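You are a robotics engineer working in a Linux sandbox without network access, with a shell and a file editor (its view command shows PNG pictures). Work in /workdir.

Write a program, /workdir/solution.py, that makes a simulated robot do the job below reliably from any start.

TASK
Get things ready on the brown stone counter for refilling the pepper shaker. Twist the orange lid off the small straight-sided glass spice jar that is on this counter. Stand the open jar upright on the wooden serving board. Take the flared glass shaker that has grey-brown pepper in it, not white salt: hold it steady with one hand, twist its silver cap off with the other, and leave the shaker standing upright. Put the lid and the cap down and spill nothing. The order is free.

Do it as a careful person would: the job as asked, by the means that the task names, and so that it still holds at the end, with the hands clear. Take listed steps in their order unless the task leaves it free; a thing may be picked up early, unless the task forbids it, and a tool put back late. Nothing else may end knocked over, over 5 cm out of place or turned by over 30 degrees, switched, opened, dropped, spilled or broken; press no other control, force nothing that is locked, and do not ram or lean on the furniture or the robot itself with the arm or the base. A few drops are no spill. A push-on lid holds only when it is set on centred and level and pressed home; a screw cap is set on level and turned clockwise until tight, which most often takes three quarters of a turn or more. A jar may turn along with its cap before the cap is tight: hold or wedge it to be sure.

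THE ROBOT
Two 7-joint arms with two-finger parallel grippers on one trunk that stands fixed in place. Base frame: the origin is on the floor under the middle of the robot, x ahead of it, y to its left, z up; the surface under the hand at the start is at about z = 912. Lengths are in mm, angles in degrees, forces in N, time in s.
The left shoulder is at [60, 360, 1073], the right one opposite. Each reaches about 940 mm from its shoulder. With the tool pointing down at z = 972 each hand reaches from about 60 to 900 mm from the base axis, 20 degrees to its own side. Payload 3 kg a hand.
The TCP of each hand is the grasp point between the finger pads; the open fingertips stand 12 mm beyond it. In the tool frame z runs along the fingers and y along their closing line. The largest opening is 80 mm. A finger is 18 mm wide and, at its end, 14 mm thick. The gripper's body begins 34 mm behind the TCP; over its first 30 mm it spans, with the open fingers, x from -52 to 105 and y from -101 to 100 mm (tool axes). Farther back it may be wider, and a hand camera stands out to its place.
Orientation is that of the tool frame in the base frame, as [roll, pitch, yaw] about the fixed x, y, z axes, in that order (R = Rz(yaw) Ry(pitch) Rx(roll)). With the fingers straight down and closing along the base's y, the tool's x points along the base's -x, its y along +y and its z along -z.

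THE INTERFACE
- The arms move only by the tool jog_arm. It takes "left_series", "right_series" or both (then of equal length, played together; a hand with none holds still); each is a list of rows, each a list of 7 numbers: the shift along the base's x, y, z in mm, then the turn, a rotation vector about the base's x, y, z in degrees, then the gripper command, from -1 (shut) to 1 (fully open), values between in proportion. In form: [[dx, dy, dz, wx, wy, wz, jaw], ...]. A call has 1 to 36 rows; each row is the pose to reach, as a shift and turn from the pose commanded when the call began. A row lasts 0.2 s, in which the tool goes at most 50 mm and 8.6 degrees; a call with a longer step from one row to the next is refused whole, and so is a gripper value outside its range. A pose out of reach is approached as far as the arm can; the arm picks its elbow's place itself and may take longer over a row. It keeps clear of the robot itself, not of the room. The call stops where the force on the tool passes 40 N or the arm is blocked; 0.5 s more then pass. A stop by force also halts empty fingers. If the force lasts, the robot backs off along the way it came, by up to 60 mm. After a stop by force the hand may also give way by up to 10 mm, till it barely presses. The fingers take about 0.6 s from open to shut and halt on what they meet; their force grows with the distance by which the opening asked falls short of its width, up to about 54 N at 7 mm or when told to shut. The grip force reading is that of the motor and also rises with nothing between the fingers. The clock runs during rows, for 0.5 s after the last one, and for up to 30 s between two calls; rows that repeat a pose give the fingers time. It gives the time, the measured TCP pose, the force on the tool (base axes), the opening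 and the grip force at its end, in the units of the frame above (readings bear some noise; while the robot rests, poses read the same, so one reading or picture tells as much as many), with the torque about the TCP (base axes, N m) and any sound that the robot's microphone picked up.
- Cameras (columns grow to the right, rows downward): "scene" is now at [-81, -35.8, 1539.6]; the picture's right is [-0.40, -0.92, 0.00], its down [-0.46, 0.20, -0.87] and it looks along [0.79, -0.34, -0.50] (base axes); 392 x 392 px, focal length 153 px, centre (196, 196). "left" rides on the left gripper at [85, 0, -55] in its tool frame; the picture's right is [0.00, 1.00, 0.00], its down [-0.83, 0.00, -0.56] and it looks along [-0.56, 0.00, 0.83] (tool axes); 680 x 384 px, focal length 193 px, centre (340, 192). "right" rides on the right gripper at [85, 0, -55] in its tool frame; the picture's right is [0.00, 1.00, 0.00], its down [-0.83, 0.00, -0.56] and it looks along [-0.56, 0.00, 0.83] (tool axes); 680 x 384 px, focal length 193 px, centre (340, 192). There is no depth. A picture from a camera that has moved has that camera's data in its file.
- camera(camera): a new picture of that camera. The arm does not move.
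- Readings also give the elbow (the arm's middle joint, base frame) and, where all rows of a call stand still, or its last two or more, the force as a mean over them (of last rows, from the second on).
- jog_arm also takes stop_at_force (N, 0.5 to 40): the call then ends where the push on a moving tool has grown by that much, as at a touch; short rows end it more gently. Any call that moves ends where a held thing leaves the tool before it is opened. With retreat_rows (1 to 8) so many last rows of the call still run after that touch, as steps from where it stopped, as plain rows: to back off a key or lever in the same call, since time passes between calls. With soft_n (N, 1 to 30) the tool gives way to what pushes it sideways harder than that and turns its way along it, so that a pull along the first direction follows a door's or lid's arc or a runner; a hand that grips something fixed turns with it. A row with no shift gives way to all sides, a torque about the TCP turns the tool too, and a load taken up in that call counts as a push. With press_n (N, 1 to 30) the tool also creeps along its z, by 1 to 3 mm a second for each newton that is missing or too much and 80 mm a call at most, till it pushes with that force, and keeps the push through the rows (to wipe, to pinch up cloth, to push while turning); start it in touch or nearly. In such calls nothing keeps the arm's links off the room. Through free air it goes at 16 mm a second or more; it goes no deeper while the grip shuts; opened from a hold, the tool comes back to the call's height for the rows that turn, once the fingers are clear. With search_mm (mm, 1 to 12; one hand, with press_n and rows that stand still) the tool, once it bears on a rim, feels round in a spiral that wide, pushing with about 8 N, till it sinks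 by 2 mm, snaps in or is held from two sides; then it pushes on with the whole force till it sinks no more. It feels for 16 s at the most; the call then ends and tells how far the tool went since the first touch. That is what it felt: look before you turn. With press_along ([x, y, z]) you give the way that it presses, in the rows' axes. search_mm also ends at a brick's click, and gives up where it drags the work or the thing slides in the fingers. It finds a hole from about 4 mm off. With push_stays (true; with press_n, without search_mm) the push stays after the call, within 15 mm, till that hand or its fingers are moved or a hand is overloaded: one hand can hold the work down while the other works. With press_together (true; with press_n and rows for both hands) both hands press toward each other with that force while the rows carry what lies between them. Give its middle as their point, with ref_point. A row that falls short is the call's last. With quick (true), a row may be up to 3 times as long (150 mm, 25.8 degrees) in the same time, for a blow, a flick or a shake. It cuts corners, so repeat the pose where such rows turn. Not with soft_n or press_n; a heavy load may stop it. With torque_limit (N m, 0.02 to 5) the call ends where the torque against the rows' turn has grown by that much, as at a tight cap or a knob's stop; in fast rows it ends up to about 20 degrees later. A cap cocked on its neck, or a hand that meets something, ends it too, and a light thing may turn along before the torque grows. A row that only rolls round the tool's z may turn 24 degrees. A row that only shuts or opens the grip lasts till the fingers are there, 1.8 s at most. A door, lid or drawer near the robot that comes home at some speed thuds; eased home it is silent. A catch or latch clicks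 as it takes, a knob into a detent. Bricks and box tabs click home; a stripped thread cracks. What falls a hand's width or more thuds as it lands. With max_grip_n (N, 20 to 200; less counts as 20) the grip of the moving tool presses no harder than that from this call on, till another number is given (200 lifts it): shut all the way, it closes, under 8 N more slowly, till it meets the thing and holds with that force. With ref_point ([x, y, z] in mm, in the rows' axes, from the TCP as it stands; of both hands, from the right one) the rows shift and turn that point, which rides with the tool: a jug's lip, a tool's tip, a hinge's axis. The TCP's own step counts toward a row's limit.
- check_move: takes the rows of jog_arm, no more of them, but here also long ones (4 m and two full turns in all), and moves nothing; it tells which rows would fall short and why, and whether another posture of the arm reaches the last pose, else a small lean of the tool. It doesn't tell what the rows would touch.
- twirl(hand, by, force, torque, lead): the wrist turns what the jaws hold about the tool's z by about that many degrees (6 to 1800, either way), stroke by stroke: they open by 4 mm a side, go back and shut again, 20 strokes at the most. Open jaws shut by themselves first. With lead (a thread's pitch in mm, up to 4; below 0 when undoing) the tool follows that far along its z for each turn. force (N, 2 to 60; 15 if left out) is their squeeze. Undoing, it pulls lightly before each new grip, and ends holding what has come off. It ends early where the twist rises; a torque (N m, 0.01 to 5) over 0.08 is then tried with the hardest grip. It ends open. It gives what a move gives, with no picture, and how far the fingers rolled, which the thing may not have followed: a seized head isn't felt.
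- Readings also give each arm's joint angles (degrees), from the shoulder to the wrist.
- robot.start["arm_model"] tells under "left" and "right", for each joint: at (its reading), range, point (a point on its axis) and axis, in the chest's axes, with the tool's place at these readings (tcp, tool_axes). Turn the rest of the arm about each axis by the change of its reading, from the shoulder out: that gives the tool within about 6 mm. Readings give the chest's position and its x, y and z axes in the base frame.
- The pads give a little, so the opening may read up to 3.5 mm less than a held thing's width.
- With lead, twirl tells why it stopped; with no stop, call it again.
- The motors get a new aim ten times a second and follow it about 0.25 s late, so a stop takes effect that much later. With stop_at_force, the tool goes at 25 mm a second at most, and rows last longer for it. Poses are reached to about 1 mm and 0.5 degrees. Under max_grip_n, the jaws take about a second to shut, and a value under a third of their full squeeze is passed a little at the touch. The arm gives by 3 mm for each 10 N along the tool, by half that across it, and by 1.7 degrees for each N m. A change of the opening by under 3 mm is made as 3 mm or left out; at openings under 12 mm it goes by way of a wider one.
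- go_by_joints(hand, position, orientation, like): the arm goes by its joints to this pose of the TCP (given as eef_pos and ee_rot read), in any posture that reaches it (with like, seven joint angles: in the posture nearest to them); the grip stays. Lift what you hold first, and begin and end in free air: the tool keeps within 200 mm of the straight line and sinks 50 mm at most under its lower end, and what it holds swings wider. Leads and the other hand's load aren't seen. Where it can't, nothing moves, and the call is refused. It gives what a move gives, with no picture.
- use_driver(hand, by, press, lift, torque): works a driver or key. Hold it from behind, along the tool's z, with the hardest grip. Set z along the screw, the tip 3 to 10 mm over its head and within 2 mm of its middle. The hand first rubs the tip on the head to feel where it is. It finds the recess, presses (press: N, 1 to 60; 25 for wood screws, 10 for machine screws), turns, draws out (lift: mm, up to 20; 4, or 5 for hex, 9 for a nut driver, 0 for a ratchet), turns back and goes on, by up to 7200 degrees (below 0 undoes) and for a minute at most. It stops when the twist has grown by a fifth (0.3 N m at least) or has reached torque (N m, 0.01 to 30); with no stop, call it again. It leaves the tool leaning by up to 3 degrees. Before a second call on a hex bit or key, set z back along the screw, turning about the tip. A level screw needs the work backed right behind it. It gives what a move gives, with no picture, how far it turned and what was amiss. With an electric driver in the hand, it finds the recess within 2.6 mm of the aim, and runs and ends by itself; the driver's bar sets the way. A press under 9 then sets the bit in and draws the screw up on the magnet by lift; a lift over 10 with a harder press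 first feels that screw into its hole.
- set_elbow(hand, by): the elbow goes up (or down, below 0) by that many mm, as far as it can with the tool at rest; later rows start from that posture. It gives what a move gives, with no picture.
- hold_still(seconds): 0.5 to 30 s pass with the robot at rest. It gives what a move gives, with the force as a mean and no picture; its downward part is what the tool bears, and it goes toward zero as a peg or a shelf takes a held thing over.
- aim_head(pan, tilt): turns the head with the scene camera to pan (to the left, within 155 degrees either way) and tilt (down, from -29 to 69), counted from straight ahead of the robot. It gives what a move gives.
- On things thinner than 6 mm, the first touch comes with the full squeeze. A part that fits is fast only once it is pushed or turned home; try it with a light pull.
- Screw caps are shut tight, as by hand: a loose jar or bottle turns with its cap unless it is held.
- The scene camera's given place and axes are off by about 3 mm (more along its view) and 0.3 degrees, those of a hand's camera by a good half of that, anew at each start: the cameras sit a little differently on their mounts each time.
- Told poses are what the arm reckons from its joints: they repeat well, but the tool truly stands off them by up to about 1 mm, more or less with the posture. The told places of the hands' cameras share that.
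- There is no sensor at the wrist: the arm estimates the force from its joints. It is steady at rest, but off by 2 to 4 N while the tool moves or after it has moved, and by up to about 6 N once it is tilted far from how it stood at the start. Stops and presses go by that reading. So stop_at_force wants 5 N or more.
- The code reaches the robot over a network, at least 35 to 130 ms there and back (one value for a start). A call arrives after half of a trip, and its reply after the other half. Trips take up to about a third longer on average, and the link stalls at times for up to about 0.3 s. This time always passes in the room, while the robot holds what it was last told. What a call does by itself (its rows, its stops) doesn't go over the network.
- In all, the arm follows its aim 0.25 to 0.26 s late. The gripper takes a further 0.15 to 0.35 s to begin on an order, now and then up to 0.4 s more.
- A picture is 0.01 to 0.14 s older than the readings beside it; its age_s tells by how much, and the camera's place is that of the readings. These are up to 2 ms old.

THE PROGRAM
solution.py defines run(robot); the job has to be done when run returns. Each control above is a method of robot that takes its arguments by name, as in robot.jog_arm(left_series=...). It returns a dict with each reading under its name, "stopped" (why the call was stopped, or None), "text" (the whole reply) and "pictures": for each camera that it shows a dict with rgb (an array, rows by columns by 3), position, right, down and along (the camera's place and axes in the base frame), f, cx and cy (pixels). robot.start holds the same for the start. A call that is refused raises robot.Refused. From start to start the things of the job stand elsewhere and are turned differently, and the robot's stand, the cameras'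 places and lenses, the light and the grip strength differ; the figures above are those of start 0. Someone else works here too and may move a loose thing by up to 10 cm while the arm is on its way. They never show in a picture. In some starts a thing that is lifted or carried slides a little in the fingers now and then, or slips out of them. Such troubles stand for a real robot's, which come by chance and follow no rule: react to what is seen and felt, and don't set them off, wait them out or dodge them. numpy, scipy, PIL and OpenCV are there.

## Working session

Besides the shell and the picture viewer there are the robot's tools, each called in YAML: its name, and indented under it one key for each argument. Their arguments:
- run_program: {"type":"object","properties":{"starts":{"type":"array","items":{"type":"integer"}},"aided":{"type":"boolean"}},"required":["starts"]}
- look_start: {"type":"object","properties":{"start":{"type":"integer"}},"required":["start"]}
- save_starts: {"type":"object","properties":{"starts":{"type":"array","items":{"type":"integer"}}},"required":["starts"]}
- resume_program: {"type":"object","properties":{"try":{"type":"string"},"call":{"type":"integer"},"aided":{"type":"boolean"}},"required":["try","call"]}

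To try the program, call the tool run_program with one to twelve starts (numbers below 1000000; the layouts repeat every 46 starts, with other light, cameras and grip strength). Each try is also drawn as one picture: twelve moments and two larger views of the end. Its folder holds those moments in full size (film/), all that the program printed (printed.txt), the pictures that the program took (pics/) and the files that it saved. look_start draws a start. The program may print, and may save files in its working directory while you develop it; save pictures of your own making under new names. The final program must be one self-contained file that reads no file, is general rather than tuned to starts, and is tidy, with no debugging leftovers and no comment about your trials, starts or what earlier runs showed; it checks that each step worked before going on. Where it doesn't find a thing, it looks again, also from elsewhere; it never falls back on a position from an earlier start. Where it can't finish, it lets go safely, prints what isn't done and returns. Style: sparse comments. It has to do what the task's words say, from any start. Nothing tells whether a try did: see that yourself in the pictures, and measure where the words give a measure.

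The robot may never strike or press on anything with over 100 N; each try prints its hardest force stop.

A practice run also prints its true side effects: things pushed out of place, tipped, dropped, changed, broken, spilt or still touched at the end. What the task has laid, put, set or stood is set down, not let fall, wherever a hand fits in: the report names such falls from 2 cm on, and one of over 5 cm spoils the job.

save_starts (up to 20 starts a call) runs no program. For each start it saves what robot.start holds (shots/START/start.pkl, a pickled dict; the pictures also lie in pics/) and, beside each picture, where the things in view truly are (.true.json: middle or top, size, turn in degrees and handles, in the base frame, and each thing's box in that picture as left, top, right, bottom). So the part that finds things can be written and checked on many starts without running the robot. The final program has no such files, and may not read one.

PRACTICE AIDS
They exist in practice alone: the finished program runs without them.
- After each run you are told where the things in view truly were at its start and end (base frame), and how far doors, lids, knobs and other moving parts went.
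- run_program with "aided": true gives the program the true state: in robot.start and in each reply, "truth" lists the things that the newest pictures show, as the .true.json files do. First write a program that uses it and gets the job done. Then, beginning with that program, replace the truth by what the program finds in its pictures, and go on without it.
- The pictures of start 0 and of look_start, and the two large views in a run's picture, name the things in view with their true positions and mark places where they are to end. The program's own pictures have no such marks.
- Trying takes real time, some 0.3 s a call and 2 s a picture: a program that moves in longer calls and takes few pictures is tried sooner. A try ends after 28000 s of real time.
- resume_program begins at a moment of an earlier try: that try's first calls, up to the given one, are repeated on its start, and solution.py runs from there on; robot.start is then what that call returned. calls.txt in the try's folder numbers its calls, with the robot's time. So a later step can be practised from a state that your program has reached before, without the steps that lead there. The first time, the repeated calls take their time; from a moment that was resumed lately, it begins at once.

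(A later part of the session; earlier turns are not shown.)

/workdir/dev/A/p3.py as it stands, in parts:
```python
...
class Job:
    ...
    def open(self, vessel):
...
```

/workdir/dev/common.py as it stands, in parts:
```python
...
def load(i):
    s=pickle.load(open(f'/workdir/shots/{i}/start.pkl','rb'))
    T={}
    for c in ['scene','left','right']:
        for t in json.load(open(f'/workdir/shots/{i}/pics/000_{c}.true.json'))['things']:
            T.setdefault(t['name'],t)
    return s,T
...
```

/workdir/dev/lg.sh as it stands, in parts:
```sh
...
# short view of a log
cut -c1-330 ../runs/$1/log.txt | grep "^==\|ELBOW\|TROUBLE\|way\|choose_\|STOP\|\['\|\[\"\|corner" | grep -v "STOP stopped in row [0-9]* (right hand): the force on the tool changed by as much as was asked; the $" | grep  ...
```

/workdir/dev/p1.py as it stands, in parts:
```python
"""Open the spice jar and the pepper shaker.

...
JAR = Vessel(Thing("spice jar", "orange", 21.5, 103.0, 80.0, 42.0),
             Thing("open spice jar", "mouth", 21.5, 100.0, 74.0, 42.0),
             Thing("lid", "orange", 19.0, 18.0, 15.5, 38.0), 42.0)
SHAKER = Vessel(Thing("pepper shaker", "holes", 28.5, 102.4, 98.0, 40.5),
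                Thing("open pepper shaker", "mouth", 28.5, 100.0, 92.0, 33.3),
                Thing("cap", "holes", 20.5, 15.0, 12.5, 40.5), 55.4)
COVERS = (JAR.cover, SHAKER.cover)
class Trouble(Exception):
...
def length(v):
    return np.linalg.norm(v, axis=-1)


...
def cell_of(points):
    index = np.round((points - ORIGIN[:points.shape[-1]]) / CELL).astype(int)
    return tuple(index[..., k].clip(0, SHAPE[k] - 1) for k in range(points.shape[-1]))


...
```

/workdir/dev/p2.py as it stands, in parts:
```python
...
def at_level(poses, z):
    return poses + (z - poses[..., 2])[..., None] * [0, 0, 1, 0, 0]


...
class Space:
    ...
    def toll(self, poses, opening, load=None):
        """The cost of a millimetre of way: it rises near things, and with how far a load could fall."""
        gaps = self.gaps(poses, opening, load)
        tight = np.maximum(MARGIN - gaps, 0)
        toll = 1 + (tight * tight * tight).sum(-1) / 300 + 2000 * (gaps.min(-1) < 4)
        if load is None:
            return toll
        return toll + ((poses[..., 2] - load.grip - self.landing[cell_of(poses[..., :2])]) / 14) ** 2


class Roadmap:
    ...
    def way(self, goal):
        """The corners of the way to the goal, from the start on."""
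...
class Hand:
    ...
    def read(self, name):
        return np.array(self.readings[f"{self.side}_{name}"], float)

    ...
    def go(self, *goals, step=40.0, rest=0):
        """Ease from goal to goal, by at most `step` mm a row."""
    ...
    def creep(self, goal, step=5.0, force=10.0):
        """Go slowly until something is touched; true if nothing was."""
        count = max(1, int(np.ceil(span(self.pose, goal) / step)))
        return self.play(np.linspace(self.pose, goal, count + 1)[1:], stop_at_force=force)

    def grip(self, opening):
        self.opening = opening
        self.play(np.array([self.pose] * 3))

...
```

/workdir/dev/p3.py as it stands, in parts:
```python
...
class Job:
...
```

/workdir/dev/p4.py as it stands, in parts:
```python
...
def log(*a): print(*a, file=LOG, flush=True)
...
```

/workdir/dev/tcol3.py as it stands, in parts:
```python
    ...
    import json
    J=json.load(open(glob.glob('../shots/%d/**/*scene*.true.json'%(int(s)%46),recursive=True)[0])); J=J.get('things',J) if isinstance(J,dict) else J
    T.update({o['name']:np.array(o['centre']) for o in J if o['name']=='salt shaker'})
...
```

View /tmp/plan.png

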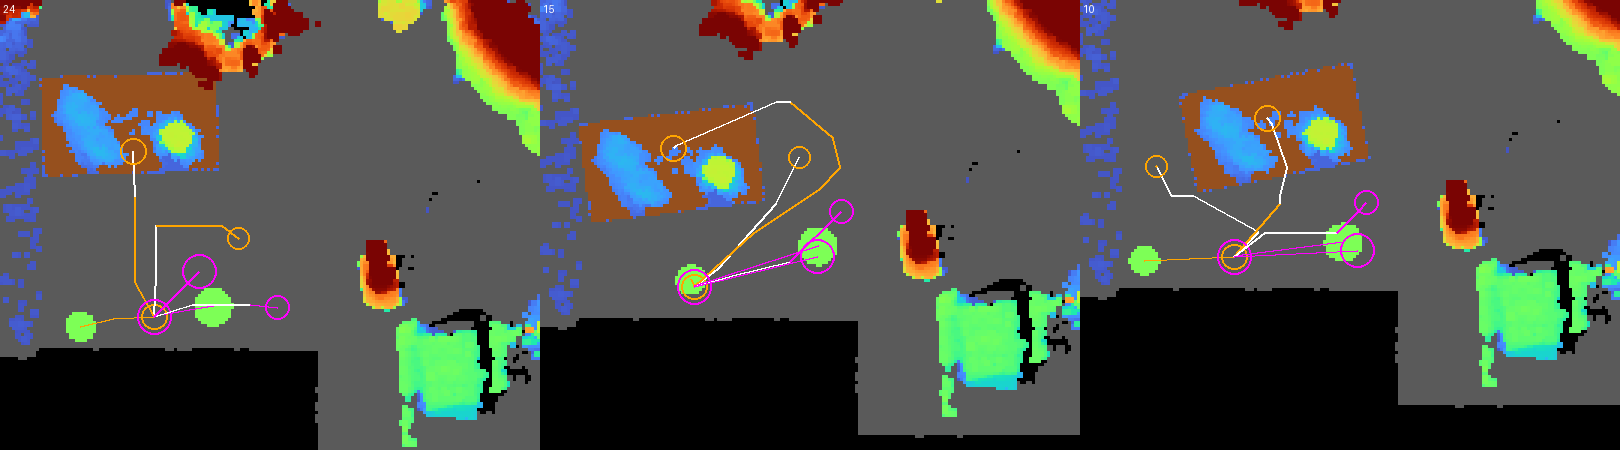

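```bash
cd /workdir/dev; python3 - <<'EOF'
def sub(f,a,b):
    s=open(f).read(); assert s.count(a)==1,(f,a,s.count(a)); open(f,'w').write(s.replace(a,b))
sub('p2.py','''        return toll + ((poses[..., 2] - load.grip - self.landing[cell_of(poses[..., :2])]) / 14) ** 2
''','''        fall = poses[..., 2] - load.grip - self.landing[cell_of(poses[..., :2])]
        return toll + (fall / (35 if load in COVERS else 14)) ** 2
''')
import json,glob
F={1:['lid_top'],5:['cap_top'],7:['lid_mid'],9:['cap_mid'],13:['moved_jar','mid_cap'],19:['moved_shaker','mid_lid'],20:['board','lid_top','cap_top'],21:['lid_mid','cap_mid'],2:['unseen']}
T={}
for n,f in F.items():
    J=json.load(open(glob.glob('../shots/%d/**/*scene*.true.json'%n,recursive=True)[0])); J=J.get('things',J) if isinstance(J,dict) else J
    T[tuple([o['centre'][:2] for o in J if o['name']=='spice jar'][0])]=f
open('p5.py','w').write('''

# ---- dev fault injection
TABLE = %r
FAULTS = set()
def fault(name):
    if name in FAULTS: FAULTS.remove(name); log('== FAULT', name); return True
def drop(job):
    r = job.right; r.grip(r.read('width') + 14); r.grip(0)
_carry, _pick, _unscrew, _outline, _seen = Job.carry, Job.pick, Job.unscrew, board_outline, Job.seen
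def carry(self, way):
    if fault(self.load.name + '_top'): drop(self)
    elif fault(self.load.name + '_mid'): self.right.creep(way[1], 5, 12); drop(self); way = way[1:]
    return _carry(self, way)
def pick(self, thing):
    if thing in (JAR.shut, SHAKER.shut) and fault('moved_' + thing.name.split()[-1]): self.places[thing] = self.places[thing] + [30, 25, 0]
    return _pick(self, thing)
def unscrew(self, vessel, top):
    if fault('mid_' + vessel.cover.name):
        _unscrew(self, vessel, top); self.load = None
        self.right.go(at_level(self.right.pose, top[2] - 2.5 + 4), step=5); raise Trouble('injected')
    return _unscrew(self, vessel, top)
def board_outline(wood):
    if fault('board'): raise Trouble('injected')
    return _outline(wood)
def seen(self, thing, guess, reach=14, leeway=0.0):
    if thing in COVERS and leeway == 0.05 and thing.name not in DONE and 'unseen' in FAULTS: DONE.add(thing.name); return None
    return _seen(self, thing, guess, reach, leeway)
DONE = set()
Job.carry, Job.pick, Job.unscrew, Job.seen = carry, pick, unscrew, seen
_run2 = run
def run(robot):
    t = robot.start['truth']; t = t.get('things', t) if isinstance(t, dict) else t
    c = [o['centre'][:2] for o in t if o['name'] == 'spice jar'][0]
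    FAULTS.update(TABLE[min(TABLE, key=lambda k: length(np.subtract(k, c)))]); print('faults', FAULTS)
    _run2(robot)
'''%T)
print(T)
EOF
python3 tp3.py 24 15 10 | cut -c1-200; cat p1.py p2.py p3.py p4.py p5.py > ../solution.py;  python3 -c "import sys; sys.path.insert(0,'..'); import solution"; rm -f log.txt
```

```text
{(484.0, -335.0): ['lid_top'], (474.0, -225.0): ['cap_top'], (546.0, -184.0): ['lid_mid'], (550.0, -188.0): ['cap_mid'], (560.0, -252.0): ['moved_jar', 'mid_cap'], (459.0, -84.0): ['moved_shaker', 'mid_lid'], (572.0, -117.0): ['board', 'lid_top', 'cap_top'], (433.0, -256.0): ['lid_mid', 'cap_mid'], (466.0, -154.0): ['unseen']}
24 lid hold 47,-210,28 c12 g 40,0 r28 in 28 | hand 28 load 11 z 7 | cov hand 15 load 28 r28 | back -30,0 r19 in 28 | hand 22 load 10 z 28 r22 free 31 8s
24 cap hold 47,-210,28 c10 g 10,0 r28 in 28 | hand 28 load 19 z 7 | cov hand 15 load 20 r28 | back 0,0 r28 in 28 | hand 28 load 19 z 7 r28 free 62 away 63 12s
15 lid hold 47,-210,28 c1 g 20,0 r28 in 28 | hand 28 load 26 z 7 | cov hand 14 load 19 r28 | back -30,0 r19 in 28 | hand 18 load 11 z 28 r28 free 47 7s
15 cap hold 47,-210,28 c22 g -10,0 r28 in 28 | hand 28 load 19 z 7 | cov hand 15 load 20 r28 | back 0,0 r28 in 22 | hand 28 load 19 z 7 r28 free 60 away 17 12s
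10 lid hold 47,-210,28 c15 g 40,0 r28 in 28 | hand 28 load 21 z 7 | cov hand 14 load 15 r27 | back -30,0 r19 in 28 | hand 22 load 3 z 28 r28 free 40 7s
10 cap hold 47,-210,28 c18 g 0,0 r28 in 28 | hand 28 load 19 z 7 | cov hand 15 load 20 r28 | back 0,0 r28 in 28 | hand 28 load 19 z 7 r28 free 58 away 26 12s
```

run_program:
  starts: [47,51,53,55,59,65,66,67,94]
  aided: true

```text
start 47: the program ran to its end; ended at 546 s after 390 calls; force stops 0; side effects: none; picture: runs/025_start47/film.png
truly, at the start (base frame, mm): spice jar middle [484.0, -335.0, 962.0], turned 28.0 degrees; wooden serving board middle [691.0, -232.0, 922.0], turned -89.0 degrees; pepper shaker middle [436.0, -209.0, 961.0], turned -150.0 degrees; stone counter spray trigger middle [481.0, -628.0, 1123.0], turned to -0.0 degrees (shut 0.0, open 24.0); stone counter spray bottle middle [440.0, -633.0, 1034.0], turned -172.0 degrees; pepper shaker cap middle [436.0, -209.0, 1007.0], turned -150.0 degrees; kettle whistle cap middle [700.0, 27.0, 1045.0], turned to -0.0 degrees (shut 0.0, open 70.0); blue sponge middle [279.0, -747.0, 991.0]; lid middle [484.0, -335.0, 1006.0], turned 28.0 degrees; kettle lid middle [700.0, 150.0, 1062.0], turned -90.0 degrees; tealight middle [659.0, -188.0, 943.0], turned -20.0 degrees; glass tealight holder middle [659.0, -188.0, 945.0], turned -90.0 degrees; salt shaker cap middle [669.0, -314.0, 1027.0], turned -90.0 degrees; blue sponge middle [259.0, -758.0, 961.0]; cream silicone spatula middle [812.0, -207.0, 1075.0], turned -147.0 degrees; black serving spoon middle [805.0, -258.0, 1098.0], turned -169.0 degrees
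truly, at the end (base frame, mm): spice jar middle [645.0, -119.0, 982.0], turned 147.0 degrees; wooden serving board middle [691.0, -232.0, 922.0], turned -89.0 degrees; pepper shaker middle [445.0, -210.0, 961.0], turned -155.0 degrees; stone counter spray trigger middle [481.0, -628.0, 1123.0], turned to -0.0 degrees (shut 0.0, open 24.0); stone counter spray bottle middle [440.0, -633.0, 1034.0], turned -172.0 degrees; salt shaker cap middle [669.0, -314.0, 1027.0], turned -90.0 degrees; pepper shaker cap middle [394.0, -464.0, 919.0], turned 150.0 degrees; lid middle [507.0, -424.0, 921.0], turned 84.0 degrees; salt shaker middle [669.0, -314.0, 981.0], turned -90.0 degrees; black serving spoon middle [805.0, -258.0, 1098.0], turned -169.0 degrees; black nylon turner middle [838.0, -292.0, 1079.0], turned -155.0 degrees; top counter drawer middle [592.0, -289.0, 747.0], slid to 0.0 (shut 0.0, open 420.0); tealight middle [659.0, -188.0, 943.0], turned -20.0 degrees; glass tealight holder middle [659.0, -188.0, 945.0], turned -90.0 degrees; pepper mill top middle [876.0, -660.0, 1040.0], turned to 0.0 degrees (shut 0.0, open 360.0); grey turner middle [871.0, -299.0, 1086.0], turned -155.0 degrees
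truly, parts that move: stone counter spray trigger turns from 0 (shut) to 24 (open) degrees: -0 at the start, -0 to -0 on the way, -0 at the end; kettle whistle cap turns from 0 (shut) to 70 (open) degrees: -0 at the start, -0 to -0 on the way, -0 at the end; top counter drawer slides from 0 (shut) to 420 (open) mm: 0 at the start, 0 to 0 on the way, 0 at the end; pepper mill top turns from 0 (shut) to 360 (open) degrees: 0 at the start, 0 to 0 on the way, 0 at the end; right page weight turns from 0 (shut) to 250 (open) degrees: -0 at the start, -0 to -0 on the way, -0 at the end; cookbook back half turns from 172 (shut) to 0 (open) degrees: -0 at the start, -0 to -0 on the way, -0 at the end
faults {'lid_top'}
Done: both are open, and the jar stands on the board.

start 51: the program ran to its end; ended at 529 s after 373 calls; force stops 0; side effects: none; picture: runs/025_start51/film.png
truly, at the start (base frame, mm): spice jar middle [474.0, -225.0, 962.0], turned -30.0 degrees; wooden serving board middle [723.0, -288.0, 922.0], turned -88.0 degrees; pepper shaker middle [478.0, -320.0, 961.0], turned 161.0 degrees; stone counter spray trigger middle [581.0, -578.0, 1123.0], turned to -0.0 degrees (shut 0.0, open 24.0); stone counter spray bottle middle [540.0, -584.0, 1034.0], turned -172.0 degrees; pepper shaker cap middle [478.0, -320.0, 1007.0], turned 161.0 degrees; blue sponge middle [379.0, -697.0, 991.0]; blue sponge middle [359.0, -708.0, 961.0]; lid middle [474.0, -225.0, 1006.0], turned -30.0 degrees; clear plastic tub middle [355.0, -700.0, 962.0], turned -88.0 degrees; blue sponge middle [375.0, -694.0, 931.0]; salt shaker cap middle [702.0, -371.0, 1027.0], turned -89.0 degrees; salt shaker middle [702.0, -371.0, 981.0], turned -89.0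 degrees; kettle whistle cap middle [800.0, 77.0, 1045.0], turned to -0.0 degrees (shut 0.0, open 70.0); paper towel roll middle [448.0, -910.0, 1082.0], turned -90.0 degrees; tealight middle [690.0, -245.0, 943.0], turned -19.0 degrees
truly, at the end (base frame, mm): spice jar middle [679.0, -180.0, 982.0], turned -35.0 degrees; wooden serving board middle [723.0, -288.0, 922.0], turned -88.0 degrees; pepper shaker middle [538.0, -304.0, 961.0], turned 170.0 degrees; stone counter spray trigger middle [581.0, -578.0, 1123.0], turned to -0.0 degrees (shut 0.0, open 24.0); salt shaker cap middle [702.0, -371.0, 1027.0], turned -89.0 degrees; stone counter spray bottle middle [540.0, -584.0, 1034.0], turned -172.0 degrees; salt shaker middle [702.0, -371.0, 981.0], turned -89.0 degrees; black serving spoon middle [905.0, -357.0, 1098.0], turned -169.0 degrees; pepper shaker cap middle [540.0, -390.0, 919.0], turned -70.0 degrees; cream silicone spatula middle [911.0, -306.0, 1075.0], turned -147.0 degrees; black nylon turner middle [938.0, -391.0, 1079.0], turned -155.0 degrees; lid middle [590.0, -95.0, 921.0], turned -70.0 degrees; tealight middle [690.0, -245.0, 943.0], turned -19.0 degrees; glass tealight holder middle [690.0, -245.0, 945.0], turned -89.0 degrees; grey turner middle [971.0, -398.0, 1086.0], turned -155.0 degrees; steel whisk middle [949.0, -278.0, 1069.0], turned -155.0 degrees
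truly, parts that move: stone counter spray trigger turns from 0 (shut) to 24 (open) degrees: -0 at the start, -0 to -0 on the way, -0 at the end; kettle whistle cap turns from 0 (shut) to 70 (open) degrees: -0 at the start, -0 to -0 on the way, -0 at the end; right front knob turns from 0 (shut) to 300 (open) degrees: 0 at the start, 0 to 0 on the way, 0 at the end; right rear knob turns from 0 (shut) to 300 (open) degrees: 0 at the start, 0 to 0 on the way, 0 at the end; top counter drawer slides from 0 (shut) to 420 (open) mm: 0 at the start, 0 to 0 on the way, 0 at the end
faults {'cap_top'}
Done: both are open, and the jar stands on the board.

start 53: the program ran to its end; ended at 635 s after 516 calls; force stops 0; side effects: none; picture: runs/025_start53/film.png
truly, at the start (base frame, mm): spice jar middle [546.0, -184.0, 962.0], turned 6.0 degrees; wooden serving board middle [692.0, -220.0, 922.0], turned -89.0 degrees; pepper shaker middle [449.0, -478.0, 961.0], turned 111.0 degrees; stone counter spray trigger middle [531.0, -578.0, 1123.0], turned to -0.0 degrees (shut 0.0, open 24.0); pepper shaker cap middle [449.0, -478.0, 1007.0], turned 111.0 degrees; stone counter spray bottle middle [490.0, -583.0, 1034.0], turned -172.0 degrees; lid middle [546.0, -184.0, 1006.0], turned 6.0 degrees; blue sponge middle [329.0, -697.0, 991.0]; blue sponge middle [309.0, -708.0, 961.0]; clear plastic tub middle [305.0, -700.0, 962.0], turned -88.0 degrees; blue sponge middle [325.0, -694.0, 931.0]; kettle whistle cap middle [750.0, 77.0, 1045.0], turned to -0.0 degrees (shut 0.0, open 70.0); salt shaker cap middle [670.0, -302.0, 1027.0], turned -90.0 degrees; cream silicone spatula middle [813.0, -195.0, 1075.0], turned -147.0 degrees; steel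 whisk middle [850.0, -167.0, 1069.0], turned -155.0 degrees; black serving spoon middle [806.0, -246.0, 1098.0], turned -169.0 degrees
truly, at the end (base frame, mm): spice jar middle [633.0, -104.0, 982.0], turned 0.0 degrees; wooden serving board middle [692.0, -220.0, 922.0], turned -89.0 degrees; pepper shaker middle [450.0, -480.0, 961.0], turned 61.0 degrees; stone counter spray trigger middle [531.0, -578.0, 1123.0], turned to -0.0 degrees (shut 0.0, open 24.0); stone counter spray bottle middle [490.0, -583.0, 1034.0], turned -172.0 degrees; salt shaker cap middle [670.0, -302.0, 1027.0], turned -90.0 degrees; lid middle [599.0, -441.0, 921.0], turned -88.0 degrees; black serving spoon middle [806.0, -246.0, 1098.0], turned -169.0 degrees; salt shaker middle [670.0, -302.0, 981.0], turned -90.0 degrees; pepper shaker cap middle [670.0, -489.0, 919.0], turned -127.0 degrees; black nylon turner middle [839.0, -280.0, 1079.0], turned -155.0 degrees; grey turner middle [872.0, -287.0, 1086.0], turned -155.0 degrees; cream silicone spatula middle [813.0, -195.0, 1075.0], turned -147.0 degrees; wooden turner middle [895.0, -282.0, 1081.0], turned -155.0 degrees; blue sponge middle [329.0, -697.0, 991.0]; tealight middle [660.0, -176.0, 943.0], turned -20.0 degrees
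truly, parts that move: stone counter spray trigger turns from 0 (shut) to 24 (open) degrees: -0 at the start, -0 to -0 on the way, -0 at the end; kettle whistle cap turns from 0 (shut) to 70 (open) degrees: -0 at the start, -0 to -0 on the way, -0 at the end; top counter drawer slides from 0 (shut) to 420 (open) mm: 0 at the start, 0 to 0 on the way, 0 at the end; right page weight turns from 0 (shut) to 250 (open) degrees: -0 at the start, -0 to -0 on the way, -0 at the end; cookbook back half turns from 172 (shut) to 0 (open) degrees: -0 at the start, -0 to -0 on the way, -0 at the end; pepper mill top turns from 0 (shut) to 360 (open) degrees: 0 at the start, 0 to 0 on the way, 0 at the end
faults {'lid_mid'}
Done: both are open, and the jar stands on the board.

start 55: the program ran to its end; ended at 590 s after 438 calls; force stops 0; side effects: none; picture: runs/025_start55/film.png
truly, at the start (base frame, mm): spice jar middle [550.0, -188.0, 962.0], turned -29.0 degrees; wooden serving board middle [739.0, -220.0, 922.0], turned -89.0 degrees; pepper shaker middle [502.0, -372.0, 961.0], turned -9.0 degrees; pepper shaker cap middle [502.0, -372.0, 1007.0], turned -9.0 degrees; stone counter spray bottle middle [540.0, -584.0, 1034.0], turned -172.0 degrees; blue sponge middle [379.0, -697.0, 991.0]; lid middle [550.0, -188.0, 1006.0], turned -29.0 degrees; salt shaker cap middle [717.0, -302.0, 1027.0], turned -90.0 degrees; blue sponge middle [359.0, -708.0, 961.0]; clear plastic tub middle [355.0, -700.0, 962.0], turned -88.0 degrees; blue sponge middle [375.0, -694.0, 931.0]; salt shaker middle [717.0, -302.0, 981.0], turned -90.0 degrees; kettle whistle cap middle [800.0, 77.0, 1045.0], turned to -0.0 degrees (shut 0.0, open 70.0)
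truly, at the end (base frame, mm): spice jar middle [690.0, -109.0, 982.0], turned -34.0 degrees; wooden serving board middle [739.0, -220.0, 922.0], turned -89.0 degrees; pepper shaker middle [542.0, -324.0, 961.0], turned -4.0 degrees; stone counter spray trigger middle [581.0, -578.0, 1123.0], turned to -0.0 degrees (shut 0.0, open 24.0); stone counter spray bottle middle [540.0, -584.0, 1034.0], turned -172.0 degrees; salt shaker cap middle [717.0, -302.0, 1027.0], turned -90.0 degrees; pepper shaker cap middle [604.0, -385.0, 919.0], turned -45.0 degrees; salt shaker middle [717.0, -302.0, 981.0], turned -90.0 degrees; black serving spoon middle [853.0, -246.0, 1098.0], turned -169.0 degrees; lid middle [594.0, -82.0, 921.0], turned -70.0 degrees; black nylon turner middle [886.0, -280.0, 1079.0], turned -155.0 degrees; grey turner middle [919.0, -287.0, 1086.0], turned -155.0 degrees; blue sponge middle [379.0, -697.0, 991.0]; cream silicone spatula middle [860.0, -195.0, 1075.0], turned -147.0 degrees; wooden turner middle [942.0, -282.0, 1081.0], turned -155.0 degrees; tealight middle [707.0, -176.0, 943.0], turned -20.0 degrees
truly, parts that move: kettle whistle cap turns from 0 (shut) to 70 (open) degrees: -0 at the start, -0 to -0 on the way, -0 at the end; stone counter spray trigger turns from 0 (shut) to 24 (open) degrees: -0 at the start, -0 to -0 on the way, -0 at the end; top counter drawer slides from 0 (shut) to 420 (open) mm: 0 at the start, 0 to 0 on the way, 0 at the end
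faults {'cap_mid'}
Done: both are open, and the jar stands on the board.

start 59: the program ran to its end; ended at 709 s after 594 calls; force stops 0; side effects: none; picture: runs/025_start59/film.png
truly, at the start (base frame, mm): spice jar middle [560.0, -252.0, 962.0], turned 29.0 degrees; wooden serving board middle [691.0, -171.0, 922.0], turned -88.0 degrees; pepper shaker middle [422.0, -146.0, 961.0], turned -134.0 degrees; stone counter spray trigger middle [481.0, -578.0, 1123.0], turned to -0.0 degrees (shut 0.0, open 24.0); stone counter spray bottle middle [440.0, -583.0, 1034.0], turned -172.0 degrees; kettle whistle cap middle [700.0, 77.0, 1045.0], turned to -0.0 degrees (shut 0.0, open 70.0); lid middle [560.0, -252.0, 1006.0], turned 29.0 degrees; pepper shaker cap middle [422.0, -146.0, 1007.0], turned -134.0 degrees; kettle lid middle [700.0, 200.0, 1062.0], turned -90.0 degrees; blue sponge middle [279.0, -697.0, 991.0]; stovetop kettle middle [700.0, 182.0, 1050.0], turned -90.0 degrees; salt shaker cap middle [669.0, -253.0, 1027.0], turned -90.0 degrees; blue sponge middle [259.0, -708.0, 961.0]; clear plastic tub middle [255.0, -700.0, 962.0], turned -88.0 degrees; blue sponge middle [275.0, -694.0, 931.0]; cream silicone spatula middle [812.0, -146.0, 1075.0], turned -147.0 degrees
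truly, at the end (base frame, mm): spice jar middle [640.0, -60.0, 982.0], turned 54.0 degrees; wooden serving board middle [691.0, -171.0, 922.0], turned -89.0 degrees; pepper shaker middle [446.0, -154.0, 961.0], turned -132.0 degrees; stone counter spray trigger middle [481.0, -578.0, 1123.0], turned to -0.0 degrees (shut 0.0, open 24.0); pepper shaker cap middle [446.0, -366.0, 919.0], turned -168.0 degrees; lid middle [391.0, -425.0, 921.0], turned -66.0 degrees; stone counter spray bottle middle [440.0, -583.0, 1034.0], turned -172.0 degrees; salt shaker cap middle [669.0, -253.0, 1027.0], turned -90.0 degrees; salt shaker middle [669.0, -253.0, 981.0], turned -90.0 degrees; black serving spoon middle [805.0, -197.0, 1098.0], turned -169.0 degrees; top counter drawer middle [592.0, -238.0, 747.0], slid to 0.0 (shut 0.0, open 420.0); black nylon turner middle [838.0, -231.0, 1079.0], turned -155.0 degrees; pepper mill top middle [876.0, -610.0, 1040.0], turned to 0.0 degrees (shut 0.0, open 360.0); tealight middle [659.0, -127.0, 943.0], turned -20.0 degrees; glass tealight holder middle [659.0, -127.0, 945.0], turned -90.0 degrees; blue sponge middle [279.0, -697.0, 991.0]
truly, parts that move: stone counter spray trigger turns from 0 (shut) to 24 (open) degrees: -0 at the start, -0 to -0 on the way, -0 at the end; kettle whistle cap turns from 0 (shut) to 70 (open) degrees: -0 at the start, -0 to -0 on the way, -0 at the end; top counter drawer slides from 0 (shut) to 420 (open) mm: 0 at the start, 0 to 0 on the way, 0 at the end; cookbook back half turns from 172 (shut) to 0 (open) degrees: -0 at the start, -0 to -0 on the way, -0 at the end; pepper mill top turns from 0 (shut) to 360 (open) degrees: 0 at the start, 0 to 0 on the way, 0 at the end; right page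 weight turns from 0 (shut) to 250 (open) degrees: -0 at the start, -0 to -0 on the way, -0 at the end
faults {'mid_cap', 'moved_jar'}
Setback: injected
Setback: there is no room to hold the spice jar
Done: both are open, and the jar stands on the board.

start 65: the program ran to its end; ended at 859 s after 689 calls; force stops 0; side effects: none; picture: runs/025_start65/film.png
truly, at the start (base frame, mm): spice jar middle [459.0, -84.0, 962.0], turned -115.0 degrees; wooden serving board middle [702.0, -220.0, 922.0], turned -88.0 degrees; pepper shaker middle [416.0, -473.0, 961.0], turned -10.0 degrees; pepper shaker cap middle [416.0, -473.0, 1007.0], turned -10.0 degrees; lid middle [459.0, -84.0, 1006.0], turned -115.0 degrees; stone counter spray trigger middle [531.0, -578.0, 1123.0], turned to -0.0 degrees (shut 0.0, open 24.0); stone counter spray bottle middle [490.0, -583.0, 1034.0], turned -172.0 degrees; kettle whistle cap middle [750.0, 77.0, 1045.0], turned to -0.0 degrees (shut 0.0, open 70.0); salt shaker cap middle [680.0, -302.0, 1027.0], turned -90.0 degrees; kettle lid middle [750.0, 200.0, 1062.0], turned -90.0 degrees; cream silicone spatula middle [823.0, -195.0, 1075.0], turned -147.0 degrees; steel whisk middle [860.0, -167.0, 1069.0], turned -155.0 degrees; blue sponge middle [329.0, -697.0, 991.0]; tealight middle [670.0, -176.0, 943.0], turned -20.0 degrees; glass tealight holder middle [670.0, -176.0, 945.0], turned -90.0 degrees; black serving spoon middle [816.0, -246.0, 1098.0], turned -169.0 degrees
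truly, at the end (base frame, mm): spice jar middle [651.0, -107.0, 982.0], turned -83.0 degrees; wooden serving board middle [702.0, -220.0, 922.0], turned -89.0 degrees; pepper shaker middle [431.0, -461.0, 961.0], turned -39.0 degrees; stone counter spray trigger middle [531.0, -578.0, 1123.0], turned to -0.0 degrees (shut 0.0, open 24.0); stone counter spray bottle middle [490.0, -583.0, 1034.0], turned -172.0 degrees; salt shaker cap middle [680.0, -302.0, 1027.0], turned -90.0 degrees; pepper shaker cap middle [580.0, -469.0, 919.0], turned -77.0 degrees; lid middle [561.0, -387.0, 921.0], turned 173.0 degrees; salt shaker middle [680.0, -302.0, 981.0], turned -90.0 degrees; black serving spoon middle [816.0, -246.0, 1098.0], turned -169.0 degrees; black nylon turner middle [849.0, -280.0, 1079.0], turned -155.0 degrees; blue sponge middle [329.0, -697.0, 991.0]; grey turner middle [882.0, -287.0, 1086.0], turned -155.0 degrees; cream silicone spatula middle [823.0, -195.0, 1075.0], turned -147.0 degrees; wooden turner middle [905.0, -282.0, 1081.0], turned -155.0 degrees; tealight middle [670.0, -176.0, 943.0], turned -20.0 degrees
truly, parts that move: stone counter spray trigger turns from 0 (shut) to 24 (open) degrees: -0 at the start, -0 to -0 on the way, -0 at the end; kettle whistle cap turns from 0 (shut) to 70 (open) degrees: -0 at the start, -0 to -0 on the way, -0 at the end; top counter drawer slides from 0 (shut) to 420 (open) mm: 0 at the start, 0 to 0 on the way, 0 at the end; pepper mill top turns from 0 (shut) to 360 (open) degrees: 0 at the start, 0 to 0 on the way, 0 at the end; cookbook back half turns from 172 (shut) to 0 (open) degrees: -0 at the start, -0 to -0 on the way, -0 at the end
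faults {'mid_lid', 'moved_shaker'}
Setback: injected
Setback: there is no room to hold the pepper shaker
Done: both are open, and the jar stands on the board.

start 66: the program ran to its end; ended at 1831 s after 1985 calls; force stops 0; side effects: none; picture: runs/025_start66/film.png
truly, at the start (base frame, mm): spice jar middle [572.0, -117.0, 962.0], turned -73.0 degrees; wooden serving board middle [741.0, -192.0, 922.0], turned -89.0 degrees; pepper shaker middle [550.0, -423.0, 961.0], turned -123.0 degrees; stone counter spray trigger middle [531.0, -578.0, 1123.0], turned to -0.0 degrees (shut 0.0, open 24.0); pepper shaker cap middle [550.0, -423.0, 1007.0], turned -123.0 degrees; lid middle [572.0, -117.0, 1006.0], turned -73.0 degrees; stone counter spray bottle middle [490.0, -583.0, 1034.0], turned -172.0 degrees; kettle whistle cap middle [750.0, 77.0, 1045.0], turned to -0.0 degrees (shut 0.0, open 70.0); salt shaker cap middle [719.0, -274.0, 1027.0], turned -90.0 degrees; kettle lid middle [750.0, 200.0, 1062.0], turned -90.0 degrees; salt shaker middle [719.0, -274.0, 981.0], turned -90.0 degrees; stovetop kettle middle [750.0, 182.0, 1050.0], turned -90.0 degrees; blue sponge middle [329.0, -697.0, 991.0]; tealight middle [709.0, -148.0, 943.0], turned -20.0 degrees; glass tealight holder middle [709.0, -148.0, 945.0], turned -90.0 degrees; black serving spoon middle [855.0, -218.0, 1098.0], turned -169.0 degrees
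truly, at the end (base frame, mm): spice jar middle [413.0, -207.0, 962.0], turned -74.0 degrees; wooden serving board middle [741.0, -192.0, 922.0], turned -89.0 degrees; pepper shaker middle [550.0, -423.0, 961.0], turned -123.0 degrees; stone counter spray trigger middle [531.0, -578.0, 1123.0], turned to -0.0 degrees (shut 0.0, open 24.0); pepper shaker cap middle [550.0, -423.0, 1007.0], turned -123.0 degrees; stone counter spray bottle middle [490.0, -583.0, 1034.0], turned -172.0 degrees; salt shaker cap middle [719.0, -274.0, 1027.0], turned -90.0 degrees; lid middle [625.0, -315.0, 921.0], turned -125.0 degrees; salt shaker middle [719.0, -274.0, 981.0], turned -90.0 degrees; black serving spoon middle [855.0, -218.0, 1098.0], turned -169.0 degrees; blue sponge middle [329.0, -697.0, 991.0]; black nylon turner middle [888.0, -252.0, 1079.0], turned -155.0 degrees; pepper mill top middle [926.0, -610.0, 1040.0], turned to 0.0 degrees (shut 0.0, open 360.0); cream silicone spatula middle [862.0, -167.0, 1075.0], turned -147.0 degrees; grey turner middle [921.0, -259.0, 1086.0], turned -155.0 degrees
truly, parts that move: stone counter spray trigger turns from 0 (shut) to 24 (open) degrees: -0 at the start, -0 to -0 on the way, -0 at the end; kettle whistle cap turns from 0 (shut) to 70 (open) degrees: -0 at the start, -0 to -0 on the way, -0 at the end; pepper mill top turns from 0 (shut) to 360 (open) degrees: 0 at the start, 0 to 0 on the way, 0 at the end; cookbook back half turns from 172 (shut) to 0 (open) degrees: -0 at the start, -0 to -0 on the way, -0 at the end; top counter drawer slides from 0 (shut) to 420 (open) mm: 0 at the start, 0 to 0 on the way, 0 at the end; right front knob turns from 0 (shut) to 300 (open) degrees: 0 at the start, 0 to 0 on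 the way, 0 at the end; right page weight turns from 0 (shut) to 250 (open) degrees: -0 at the start, -0 to -0 on the way, -0 at the end
faults {'lid_top', 'cap_top', 'board'}
Setback: injected
Setback: the lid isn't to be found
Setback: there is no room to hold the pepper shaker
Setback: the open spice jar didn't get to its place
Setback: there is no room to hold the pepper shaker
Setback: the open spice jar didn't get to its place
Setback: there is no room to hold the pepper shaker
Not done: the spice jar isn't in its place; the pepper shaker isn't open; the lid wasn't laid down

start 67: the program ran to its end; ended at 739 s after 703 calls; force stops 0; side effects: pepper/cap tipped; pepper was pushed out of place; picture: runs/025_start67/film.png
truly, at the start (base frame, mm): spice jar middle [433.0, -256.0, 962.0], turned -110.0 degrees; wooden serving board middle [647.0, -357.0, 922.0], turned -97.0 degrees; pepper shaker middle [451.0, -356.0, 961.0], turned -84.0 degrees; stone counter spray trigger middle [531.0, -578.0, 1123.0], turned to -0.0 degrees (shut 0.0, open 24.0); stone counter spray bottle middle [490.0, -583.0, 1034.0], turned -172.0 degrees; blue sponge middle [329.0, -697.0, 991.0]; pepper shaker cap middle [451.0, -356.0, 1007.0], turned -84.0 degrees; blue sponge middle [309.0, -708.0, 961.0]; clear plastic tub middle [305.0, -700.0, 962.0], turned -88.0 degrees; blue sponge middle [325.0, -694.0, 931.0]; salt shaker cap middle [613.0, -435.0, 1027.0], turned -98.0 degrees; salt shaker middle [613.0, -435.0, 981.0], turned -98.0 degrees; lid middle [433.0, -256.0, 1006.0], turned -110.0 degrees; kettle whistle cap middle [750.0, 77.0, 1045.0], turned to -0.0 degrees (shut 0.0, open 70.0); paper towel roll middle [398.0, -910.0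, 1082.0], turned -90.0 degrees; kettle lid middle [750.0, 200.0, 1062.0], turned -90.0 degrees
truly, at the end (base frame, mm): spice jar middle [619.0, -245.0, 982.0], turned -115.0 degrees; wooden serving board middle [647.0, -357.0, 922.0], turned -97.0 degrees; pepper shaker middle [418.0, -210.0, 961.0], turned -83.0 degrees; stone counter spray trigger middle [531.0, -578.0, 1123.0], turned to -0.0 degrees (shut 0.0, open 24.0); salt shaker cap middle [613.0, -435.0, 1027.0], turned -98.0 degrees; pepper shaker cap middle [465.0, -252.0, 932.0], turned -119.0 degrees; lid middle [474.0, -238.0, 921.0], turned -153.0 degrees; stone counter spray bottle middle [490.0, -583.0, 1034.0], turned -172.0 degrees; salt shaker middle [613.0, -435.0, 981.0], turned -98.0 degrees; black serving spoon middle [855.0, -318.0, 1098.0], turned -169.0 degrees; tealight middle [622.0, -309.0, 943.0], turned -28.0 degrees; glass tealight holder middle [622.0, -309.0, 945.0], turned -98.0 degrees; tealight middle [683.0, -287.0, 944.0], turned -98.0 degrees; glass tealight holder middle [683.0, -287.0, 945.0], turned -98.0 degrees; cream silicone spatula middle [861.0, -267.0, 1075.0], turned -147.0 degrees; black nylon turner middle [888.0, -352.0, 1079.0], turned -155.0 degrees
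truly, parts that move: stone counter spray trigger turns from 0 (shut) to 24 (open) degrees: -0 at the start, -0 to -0 on the way, -0 at the end; kettle whistle cap turns from 0 (shut) to 70 (open) degrees: -0 at the start, -0 to -0 on the way, -0 at the end; right front knob turns from 0 (shut) to 300 (open) degrees: 0 at the start, 0 to 0 on the way, 0 at the end; top counter drawer slides from 0 (shut) to 420 (open) mm: 0 at the start, 0 to 0 on the way, 0 at the end; cookbook back half turns from 172 (shut) to 0 (open) degrees: -0 at the start, -0 to -0 on the way, -0 at the end; right rear knob turns from 0 (shut) to 300 (open) degrees: 0 at the start, 0 to 0 on the way, 0 at the end
faults {'cap_mid', 'lid_mid'}
Setback: there is no room for the hand at the lid
Setback: there is no room to hold the pepper shaker
Setback: the cap isn't to be found
Not done: the cap wasn't laid down; the lid wasn't laid down

start 94: the program ran to its end; ended at 709 s after 596 calls; force stops 0; side effects: none; picture: runs/025_start94/film.png
truly, at the start (base frame, mm): spice jar middle [466.0, -154.0, 962.0], turned -143.0 degrees; wooden serving board middle [691.0, -194.0, 922.0], turned -88.0 degrees; pepper shaker middle [458.0, -448.0, 961.0], turned 104.0 degrees; stone counter spray trigger middle [481.0, -578.0, 1123.0], turned to -0.0 degrees (shut 0.0, open 24.0); pepper shaker cap middle [458.0, -448.0, 1007.0], turned 104.0 degrees; stone counter spray bottle middle [440.0, -583.0, 1034.0], turned -172.0 degrees; lid middle [466.0, -154.0, 1006.0], turned -143.0 degrees; kettle whistle cap middle [700.0, 77.0, 1045.0], turned to -0.0 degrees (shut 0.0, open 70.0); blue sponge middle [279.0, -697.0, 991.0]; kettle lid middle [700.0, 200.0,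 1062.0], turned -90.0 degrees; cream silicone spatula middle [812.0, -169.0, 1075.0], turned -147.0 degrees; steel whisk middle [849.0, -141.0, 1069.0], turned -155.0 degrees; tealight middle [659.0, -150.0, 943.0], turned -20.0 degrees; stovetop kettle middle [700.0, 182.0, 1050.0], turned -90.0 degrees; black serving spoon middle [805.0, -220.0, 1098.0], turned -169.0 degrees; glass tealight holder middle [659.0, -150.0, 945.0], turned -90.0 degrees
truly, at the end (base frame, mm): spice jar middle [634.0, -79.0, 982.0], turned -134.0 degrees; wooden serving board middle [691.0, -194.0, 922.0], turned -89.0 degrees; pepper shaker middle [454.0, -429.0, 961.0], turned 99.0 degrees; stone counter spray trigger middle [481.0, -578.0, 1123.0], turned to -0.0 degrees (shut 0.0, open 24.0); pepper shaker cap middle [475.0, -310.0, 919.0], turned 24.0 degrees; stone counter spray bottle middle [440.0, -583.0, 1034.0], turned -172.0 degrees; salt shaker cap middle [669.0, -276.0, 1027.0], turned -90.0 degrees; lid middle [635.0, -449.0, 921.0], turned 122.0 degrees; salt shaker middle [669.0, -276.0, 981.0], turned -90.0 degrees; black serving spoon middle [805.0, -220.0, 1098.0], turned -169.0 degrees; black nylon turner middle [838.0, -254.0, 1079.0], turned -155.0 degrees; top counter drawer middle [592.0, -238.0, 747.0], slid to 0.0 (shut 0.0, open 420.0); grey turner middle [871.0, -261.0, 1086.0], turned -155.0 degrees; cream silicone spatula middle [812.0, -169.0, 1075.0], turned -147.0 degrees; tealight middle [659.0, -150.0, 943.0], turned -20.0 degrees; glass tealight holder middle [659.0, -150.0, 945.0], turned -90.0 degrees
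truly, parts that move: stone counter spray trigger turns from 0 (shut) to 24 (open) degrees: -0 at the start, -0 to -0 on the way, -0 at the end; kettle whistle cap turns from 0 (shut) to 70 (open) degrees: -0 at the start, -0 to -0 on the way, -0 at the end; top counter drawer slides from 0 (shut) to 420 (open) mm: 0 at the start, 0 to 0 on the way, 0 at the end; right page weight turns from 0 (shut) to 250 (open) degrees: -0 at the start, -0 to -0 on the way, -0 at the end; pepper mill top turns from 0 (shut) to 360 (open) degrees: 0 at the start, 0 to 0 on the way, 0 at the end; cookbook back half turns from 172 (shut) to 0 (open) degrees: -0 at the start, -0 to -0 on the way, -0 at the end
faults {'unseen'}
Done: both are open, and the jar stands on the board.
```

```bash
cd /workdir/dev; f(){ cut -c1-250 ../runs/$1/log.txt | sed 's/np.float64//g; s/array//g; s/  */ /g; s/swing.*| w/|/'; }; f 025_start66 | sed -n '/FAULT lid_top/,$p' | grep -v "ELBOW\|^== survey\|way\|choose" | cut -c1-190 | head -75
```

```text
== FAULT lid_top
 TRUTH 181 lid [ 418. -210. 1015. 29.]
181 t 220.3 R [414.8, -207.7, 1039.9] yaw 133 w 52.2 g 0.1 F [-0.8, -1.5, 0.2] | 41.2 
 TRUTH 182 lid [ 424. -207. 1012. 44.]
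182 t 222.1 R [415.8, -207.2, 1044.3] yaw 133 w 0.0 g 35.7 F [1.4, -0.4, 10.9] | 41.2 
== carry
183 t 222.9 R [415.8, -207.2, 1044.3] yaw 133 w 0.0 g 35.8 F [1.5, -0.4, 10.8] | 41.2 
 TRUTH 184 spice jar [ 414. -208. 963. 2.]
 TRUTH 184 lid [ 625. -315. 921. 180.]
184 t 226.4 R [450.4, -262.2, 1039.9] yaw 135 w 0.0 g 35.4 F [0.7, -1.5, -0.4] | 41.2 
185 t 229.8 R [438.3, -297.9, 1004.4] yaw 105 w 0.0 g 35.4 F [0.4, 1.1, 0.6] | 41.2 
186 t 233.2 R [425.7, -333.8, 970.1] yaw 75 w 0.0 g 35.8 F [1.3, -0.4, 1.1] | 41.2 
187 t 236.7 R [413.9, -370.2, 934.9] yaw 45 w 0.0 g 35.4 F [0.8, -0.7, 0.1] | 41.2 
188 t 240.5 R [422.3, -420.7, 935.0] yaw 8 w 0.0 g 35.5 F [0.4, -0.8, -0.4] | 41.2 
189 t 244.3 R [430.1, -470.1, 934.6] yaw -30 w 0.0 g 35.9 F [1.9, -1.0, 1.9] | 41.2 
== set_down
190 t 246.0 R [430.0, -470.8, 958.3] yaw -30 w 0.0 g 35.7 F [0.0, -0.5, 0.4] | 41.2 
191 t 247.8 R [429.9, -470.7, 958.3] yaw -30 w 80.0 g 0.1 F [0.0, -0.4, 0.3] | 41.2 
 locate (([ 439.2, -466. , 930. ]), 0.08500432223081589) lid moved 10.0 0.0s
193 t 253.4 R [414.1, -207.5, 1060.7] yaw 64 w 80.0 g 0.1 F [0.7, -1.7, 1.5] | 41.2 
194 t 254.4 R [414.1, -207.5, 1045.5] yaw 64 w 80.0 g 0.1 F [1.0, -1.0, 2.6] | 41.2 
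 locate (([ 425.8, -196.7, 1015. ]), 0.08538831770420074) spice jar moved 15.8 0.0s
 measure None 0.1s
== search lid
 locate (([ 357.2, -182.5, 1012. ]), 0.38964352011680603) open spice jar moved 62.7 0.4s
 locate (([ 380.4, -119.3, 1032. ]), 0.2939976751804352) open spice jar moved 94.5 0.3s
 corner [ 367.5 -482.5] {'pepper shaker': ([ 551.5, -424.6, 1014.4]), 'open spice jar': ([ 420.5, -215.2, 1012. ]), 'lid UNSEEN': ([ 430., -470., 930.])}
 locate (([ 354.1, -188.8, 1012. ]), 0.37244096398353577) open spice jar moved 71.5 0.3s
 locate (([ 380.5, -196.1, 1032. ]), 0.29098883271217346) open spice jar moved 44.4 0.3s
 corner [ 367.5 -482.5] {'pepper shaker': ([ 550.9, -424.8, 1014.4]), 'open spice jar': ([ 425.8, -212.8, 1012. ]), 'lid UNSEEN': ([ 430., -470., 930.])}
 TROUBLE in search the lid isn't to be found
 TROUBLE in uncover the lid isn't to be found
 TROUBLE in attend the lid isn't to be found
== let_go
334 t 367.8 R [547.5, -472.8, 1240.4] yaw 0 w 80.0 g 0.1 F [1.0, -0.4, 1.8] | 41.2 
335 t 369.0 R [547.5, -472.8, 1240.4] yaw 0 w 80.0 g 0.0 F [1.0, -0.4, 1.8] | 41.2 
 TRUTH 336 spice jar [ 413. -207. 962. 0.]
336 t 371.7 L [414.8, -208.5, 945.1] yaw -95 w 80.0 g 0.0 F [-0.9, -0.4, 0.6] q [ -62 -44 126 119 -125 45 -182] | w 80.0 
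337 t 375.1 L [240.0, -189.9, 945.0] yaw -36 w 80.0 g 0.0 F [1.1, -0.3, -0.5] q [ -40 -32 125 135 -114 55 -190] | w 80.0 
 locate (([ 301.8, -215.2, 1012. ]), 0.27311548590660095) open spice jar moved 124.0 0.4s
 locate (([ 300.9, -255.2, 1032. ]), 0.25854477286338806) open spice jar moved 131.8 0.4s
 corner [ 367.5 -482.5] {'pepper shaker': ([ 550.9, -424.8, 1014.4]), 'open spice jar': ([ 416.1, -209.3, 1012. ]), 'lid UNSEEN': ([ 430., -470., 930.])}
== attend
 TROUBLE in attend there is no room to hold the pepper shaker
== let_go
407 t 433.9 R [564.6, -464.1, 1240.0] yaw 0 w 80.0 g 0.0 F [0.9, 0.1, 1.8] | 80.0 
408 t 435.1 R [564.6, -464.1, 1240.0] yaw 0 w 80.0 g 0.1 F [0.9, 0.1, 1.7] | 80.0 
 locate (([ 306.5, -199.7, 1012. ]), 0.32614248991012573) open spice jar moved 110.0 0.4s
 locate (([ 308.9, -305.3, 1032. ]), 0.3040952980518341) open spice jar moved 143.9 0.4s
 corner [ 367.5 -482.5] {'pepper shaker': ([ 551. , -424.4, 1014.4]), 'open spice jar': ([ 416.7, -209.2, 1012. ]), 'lid UNSEEN': ([ 430., -470., 930.])}
== attend
== shift open spice jar
== pick open spice jar
477 t 497.2 R [416.1, -209.3, 1060.2] yaw 20 w 80.0 g 0.1 F [-0.5, -2.7, -0.1] | 80.0 
478 t 498.5 R [416.3, -209.4, 1058.2] yaw 20 w 80.0 g 0.1 F [0.2, -1.2, 0.9] | 80.0 
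480 t 500.8 R [416.4, -209.4, 1058.4] yaw -15 w 80.0 g 0.1 F [0.0, -1.7, 2.5] | 80.0 
482 t 504.6 R [416.6, -209.7, 1058.5] yaw 55 w 80.0 g 0.1 F [0.7, -1.2, 0.5] | 80.0 
484 t 506.8 R [416.6, -209.3, 1058.5] yaw 20 w 80.0 g 0.0 F [0.9, -0.4, 1.2] | 80.0 
 locate (([ 405.5, -217.6, 1012. ]), 0.12885281443595886) open spice jar moved 14.0 0.0s
== search open spice jar
 locate (([ 318.3, -277.2, 1012. ]), 0.2514525353908539) open spice jar moved 119.6 0.4s
 locate (([ 482.3, -94.8, 1032. ]), 0.2557462751865387) open spice jar moved 131.9 0.4s
 corner [ 367.5 -482.5] {'pepper shaker': ([ 550.3, -423.3, 1014.4]), 'open spice jar': ([ 417.9, -212.9, 1012. ]), 'lid UNSEEN': ([ 430., -470., 930.])}
== pick open spice jar
555 t 568.3 R [417.7, -213.1, 1060.0] yaw 20 w 80.0 g 0.0 F [1.1, -2.2, 1.5] | 80.0 
556 t 569.5 R [417.8, -213.2, 1058.0] yaw 20 w 80.0 g 0.0 F [1.0, -2.3, 0.6] | 80.0 
558 t 571.9 R [417.8, -213.3, 1058.2] yaw -15 w 80.0 g 0.1 F [0.7, -2.7, 1.2] | 80.0 
560 t 575.6 R [417.8, -213.3, 1058.4] yaw 55 w 80.0 g 0.0 F [1.0, -1.7, 0.8] | 80.0 
562 t 577.8 R [418.0, -213.5, 1058.2] yaw 20 w 80.0 g 0.0 F [0.3, -1.3, 0.9] | 80.0 
 locate (([ 412.3, -209.7, 1012. ]), 0.16194143891334534) open spice jar moved 6.4 0.0s
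== search open spice jar
 locate (([ 293.1, -260.1, 1012. ]), 0.3177085220813751) open spice jar moved 133.4 0.5s
 locate (([ 294.7, -292.9, 1032. ]), 0.30628135800361633) open spice jar moved 146.9 0.4s
 corner [ 367.5 -482.5] {'pepper shaker': ([ 550.6, -423.8, 1014.4]), 'open spice jar': ([ 416.1, -210.8, 1012. ]), 'lid UNSEEN': ([ 430., -470., 930.])}
== pick open spice jar
```

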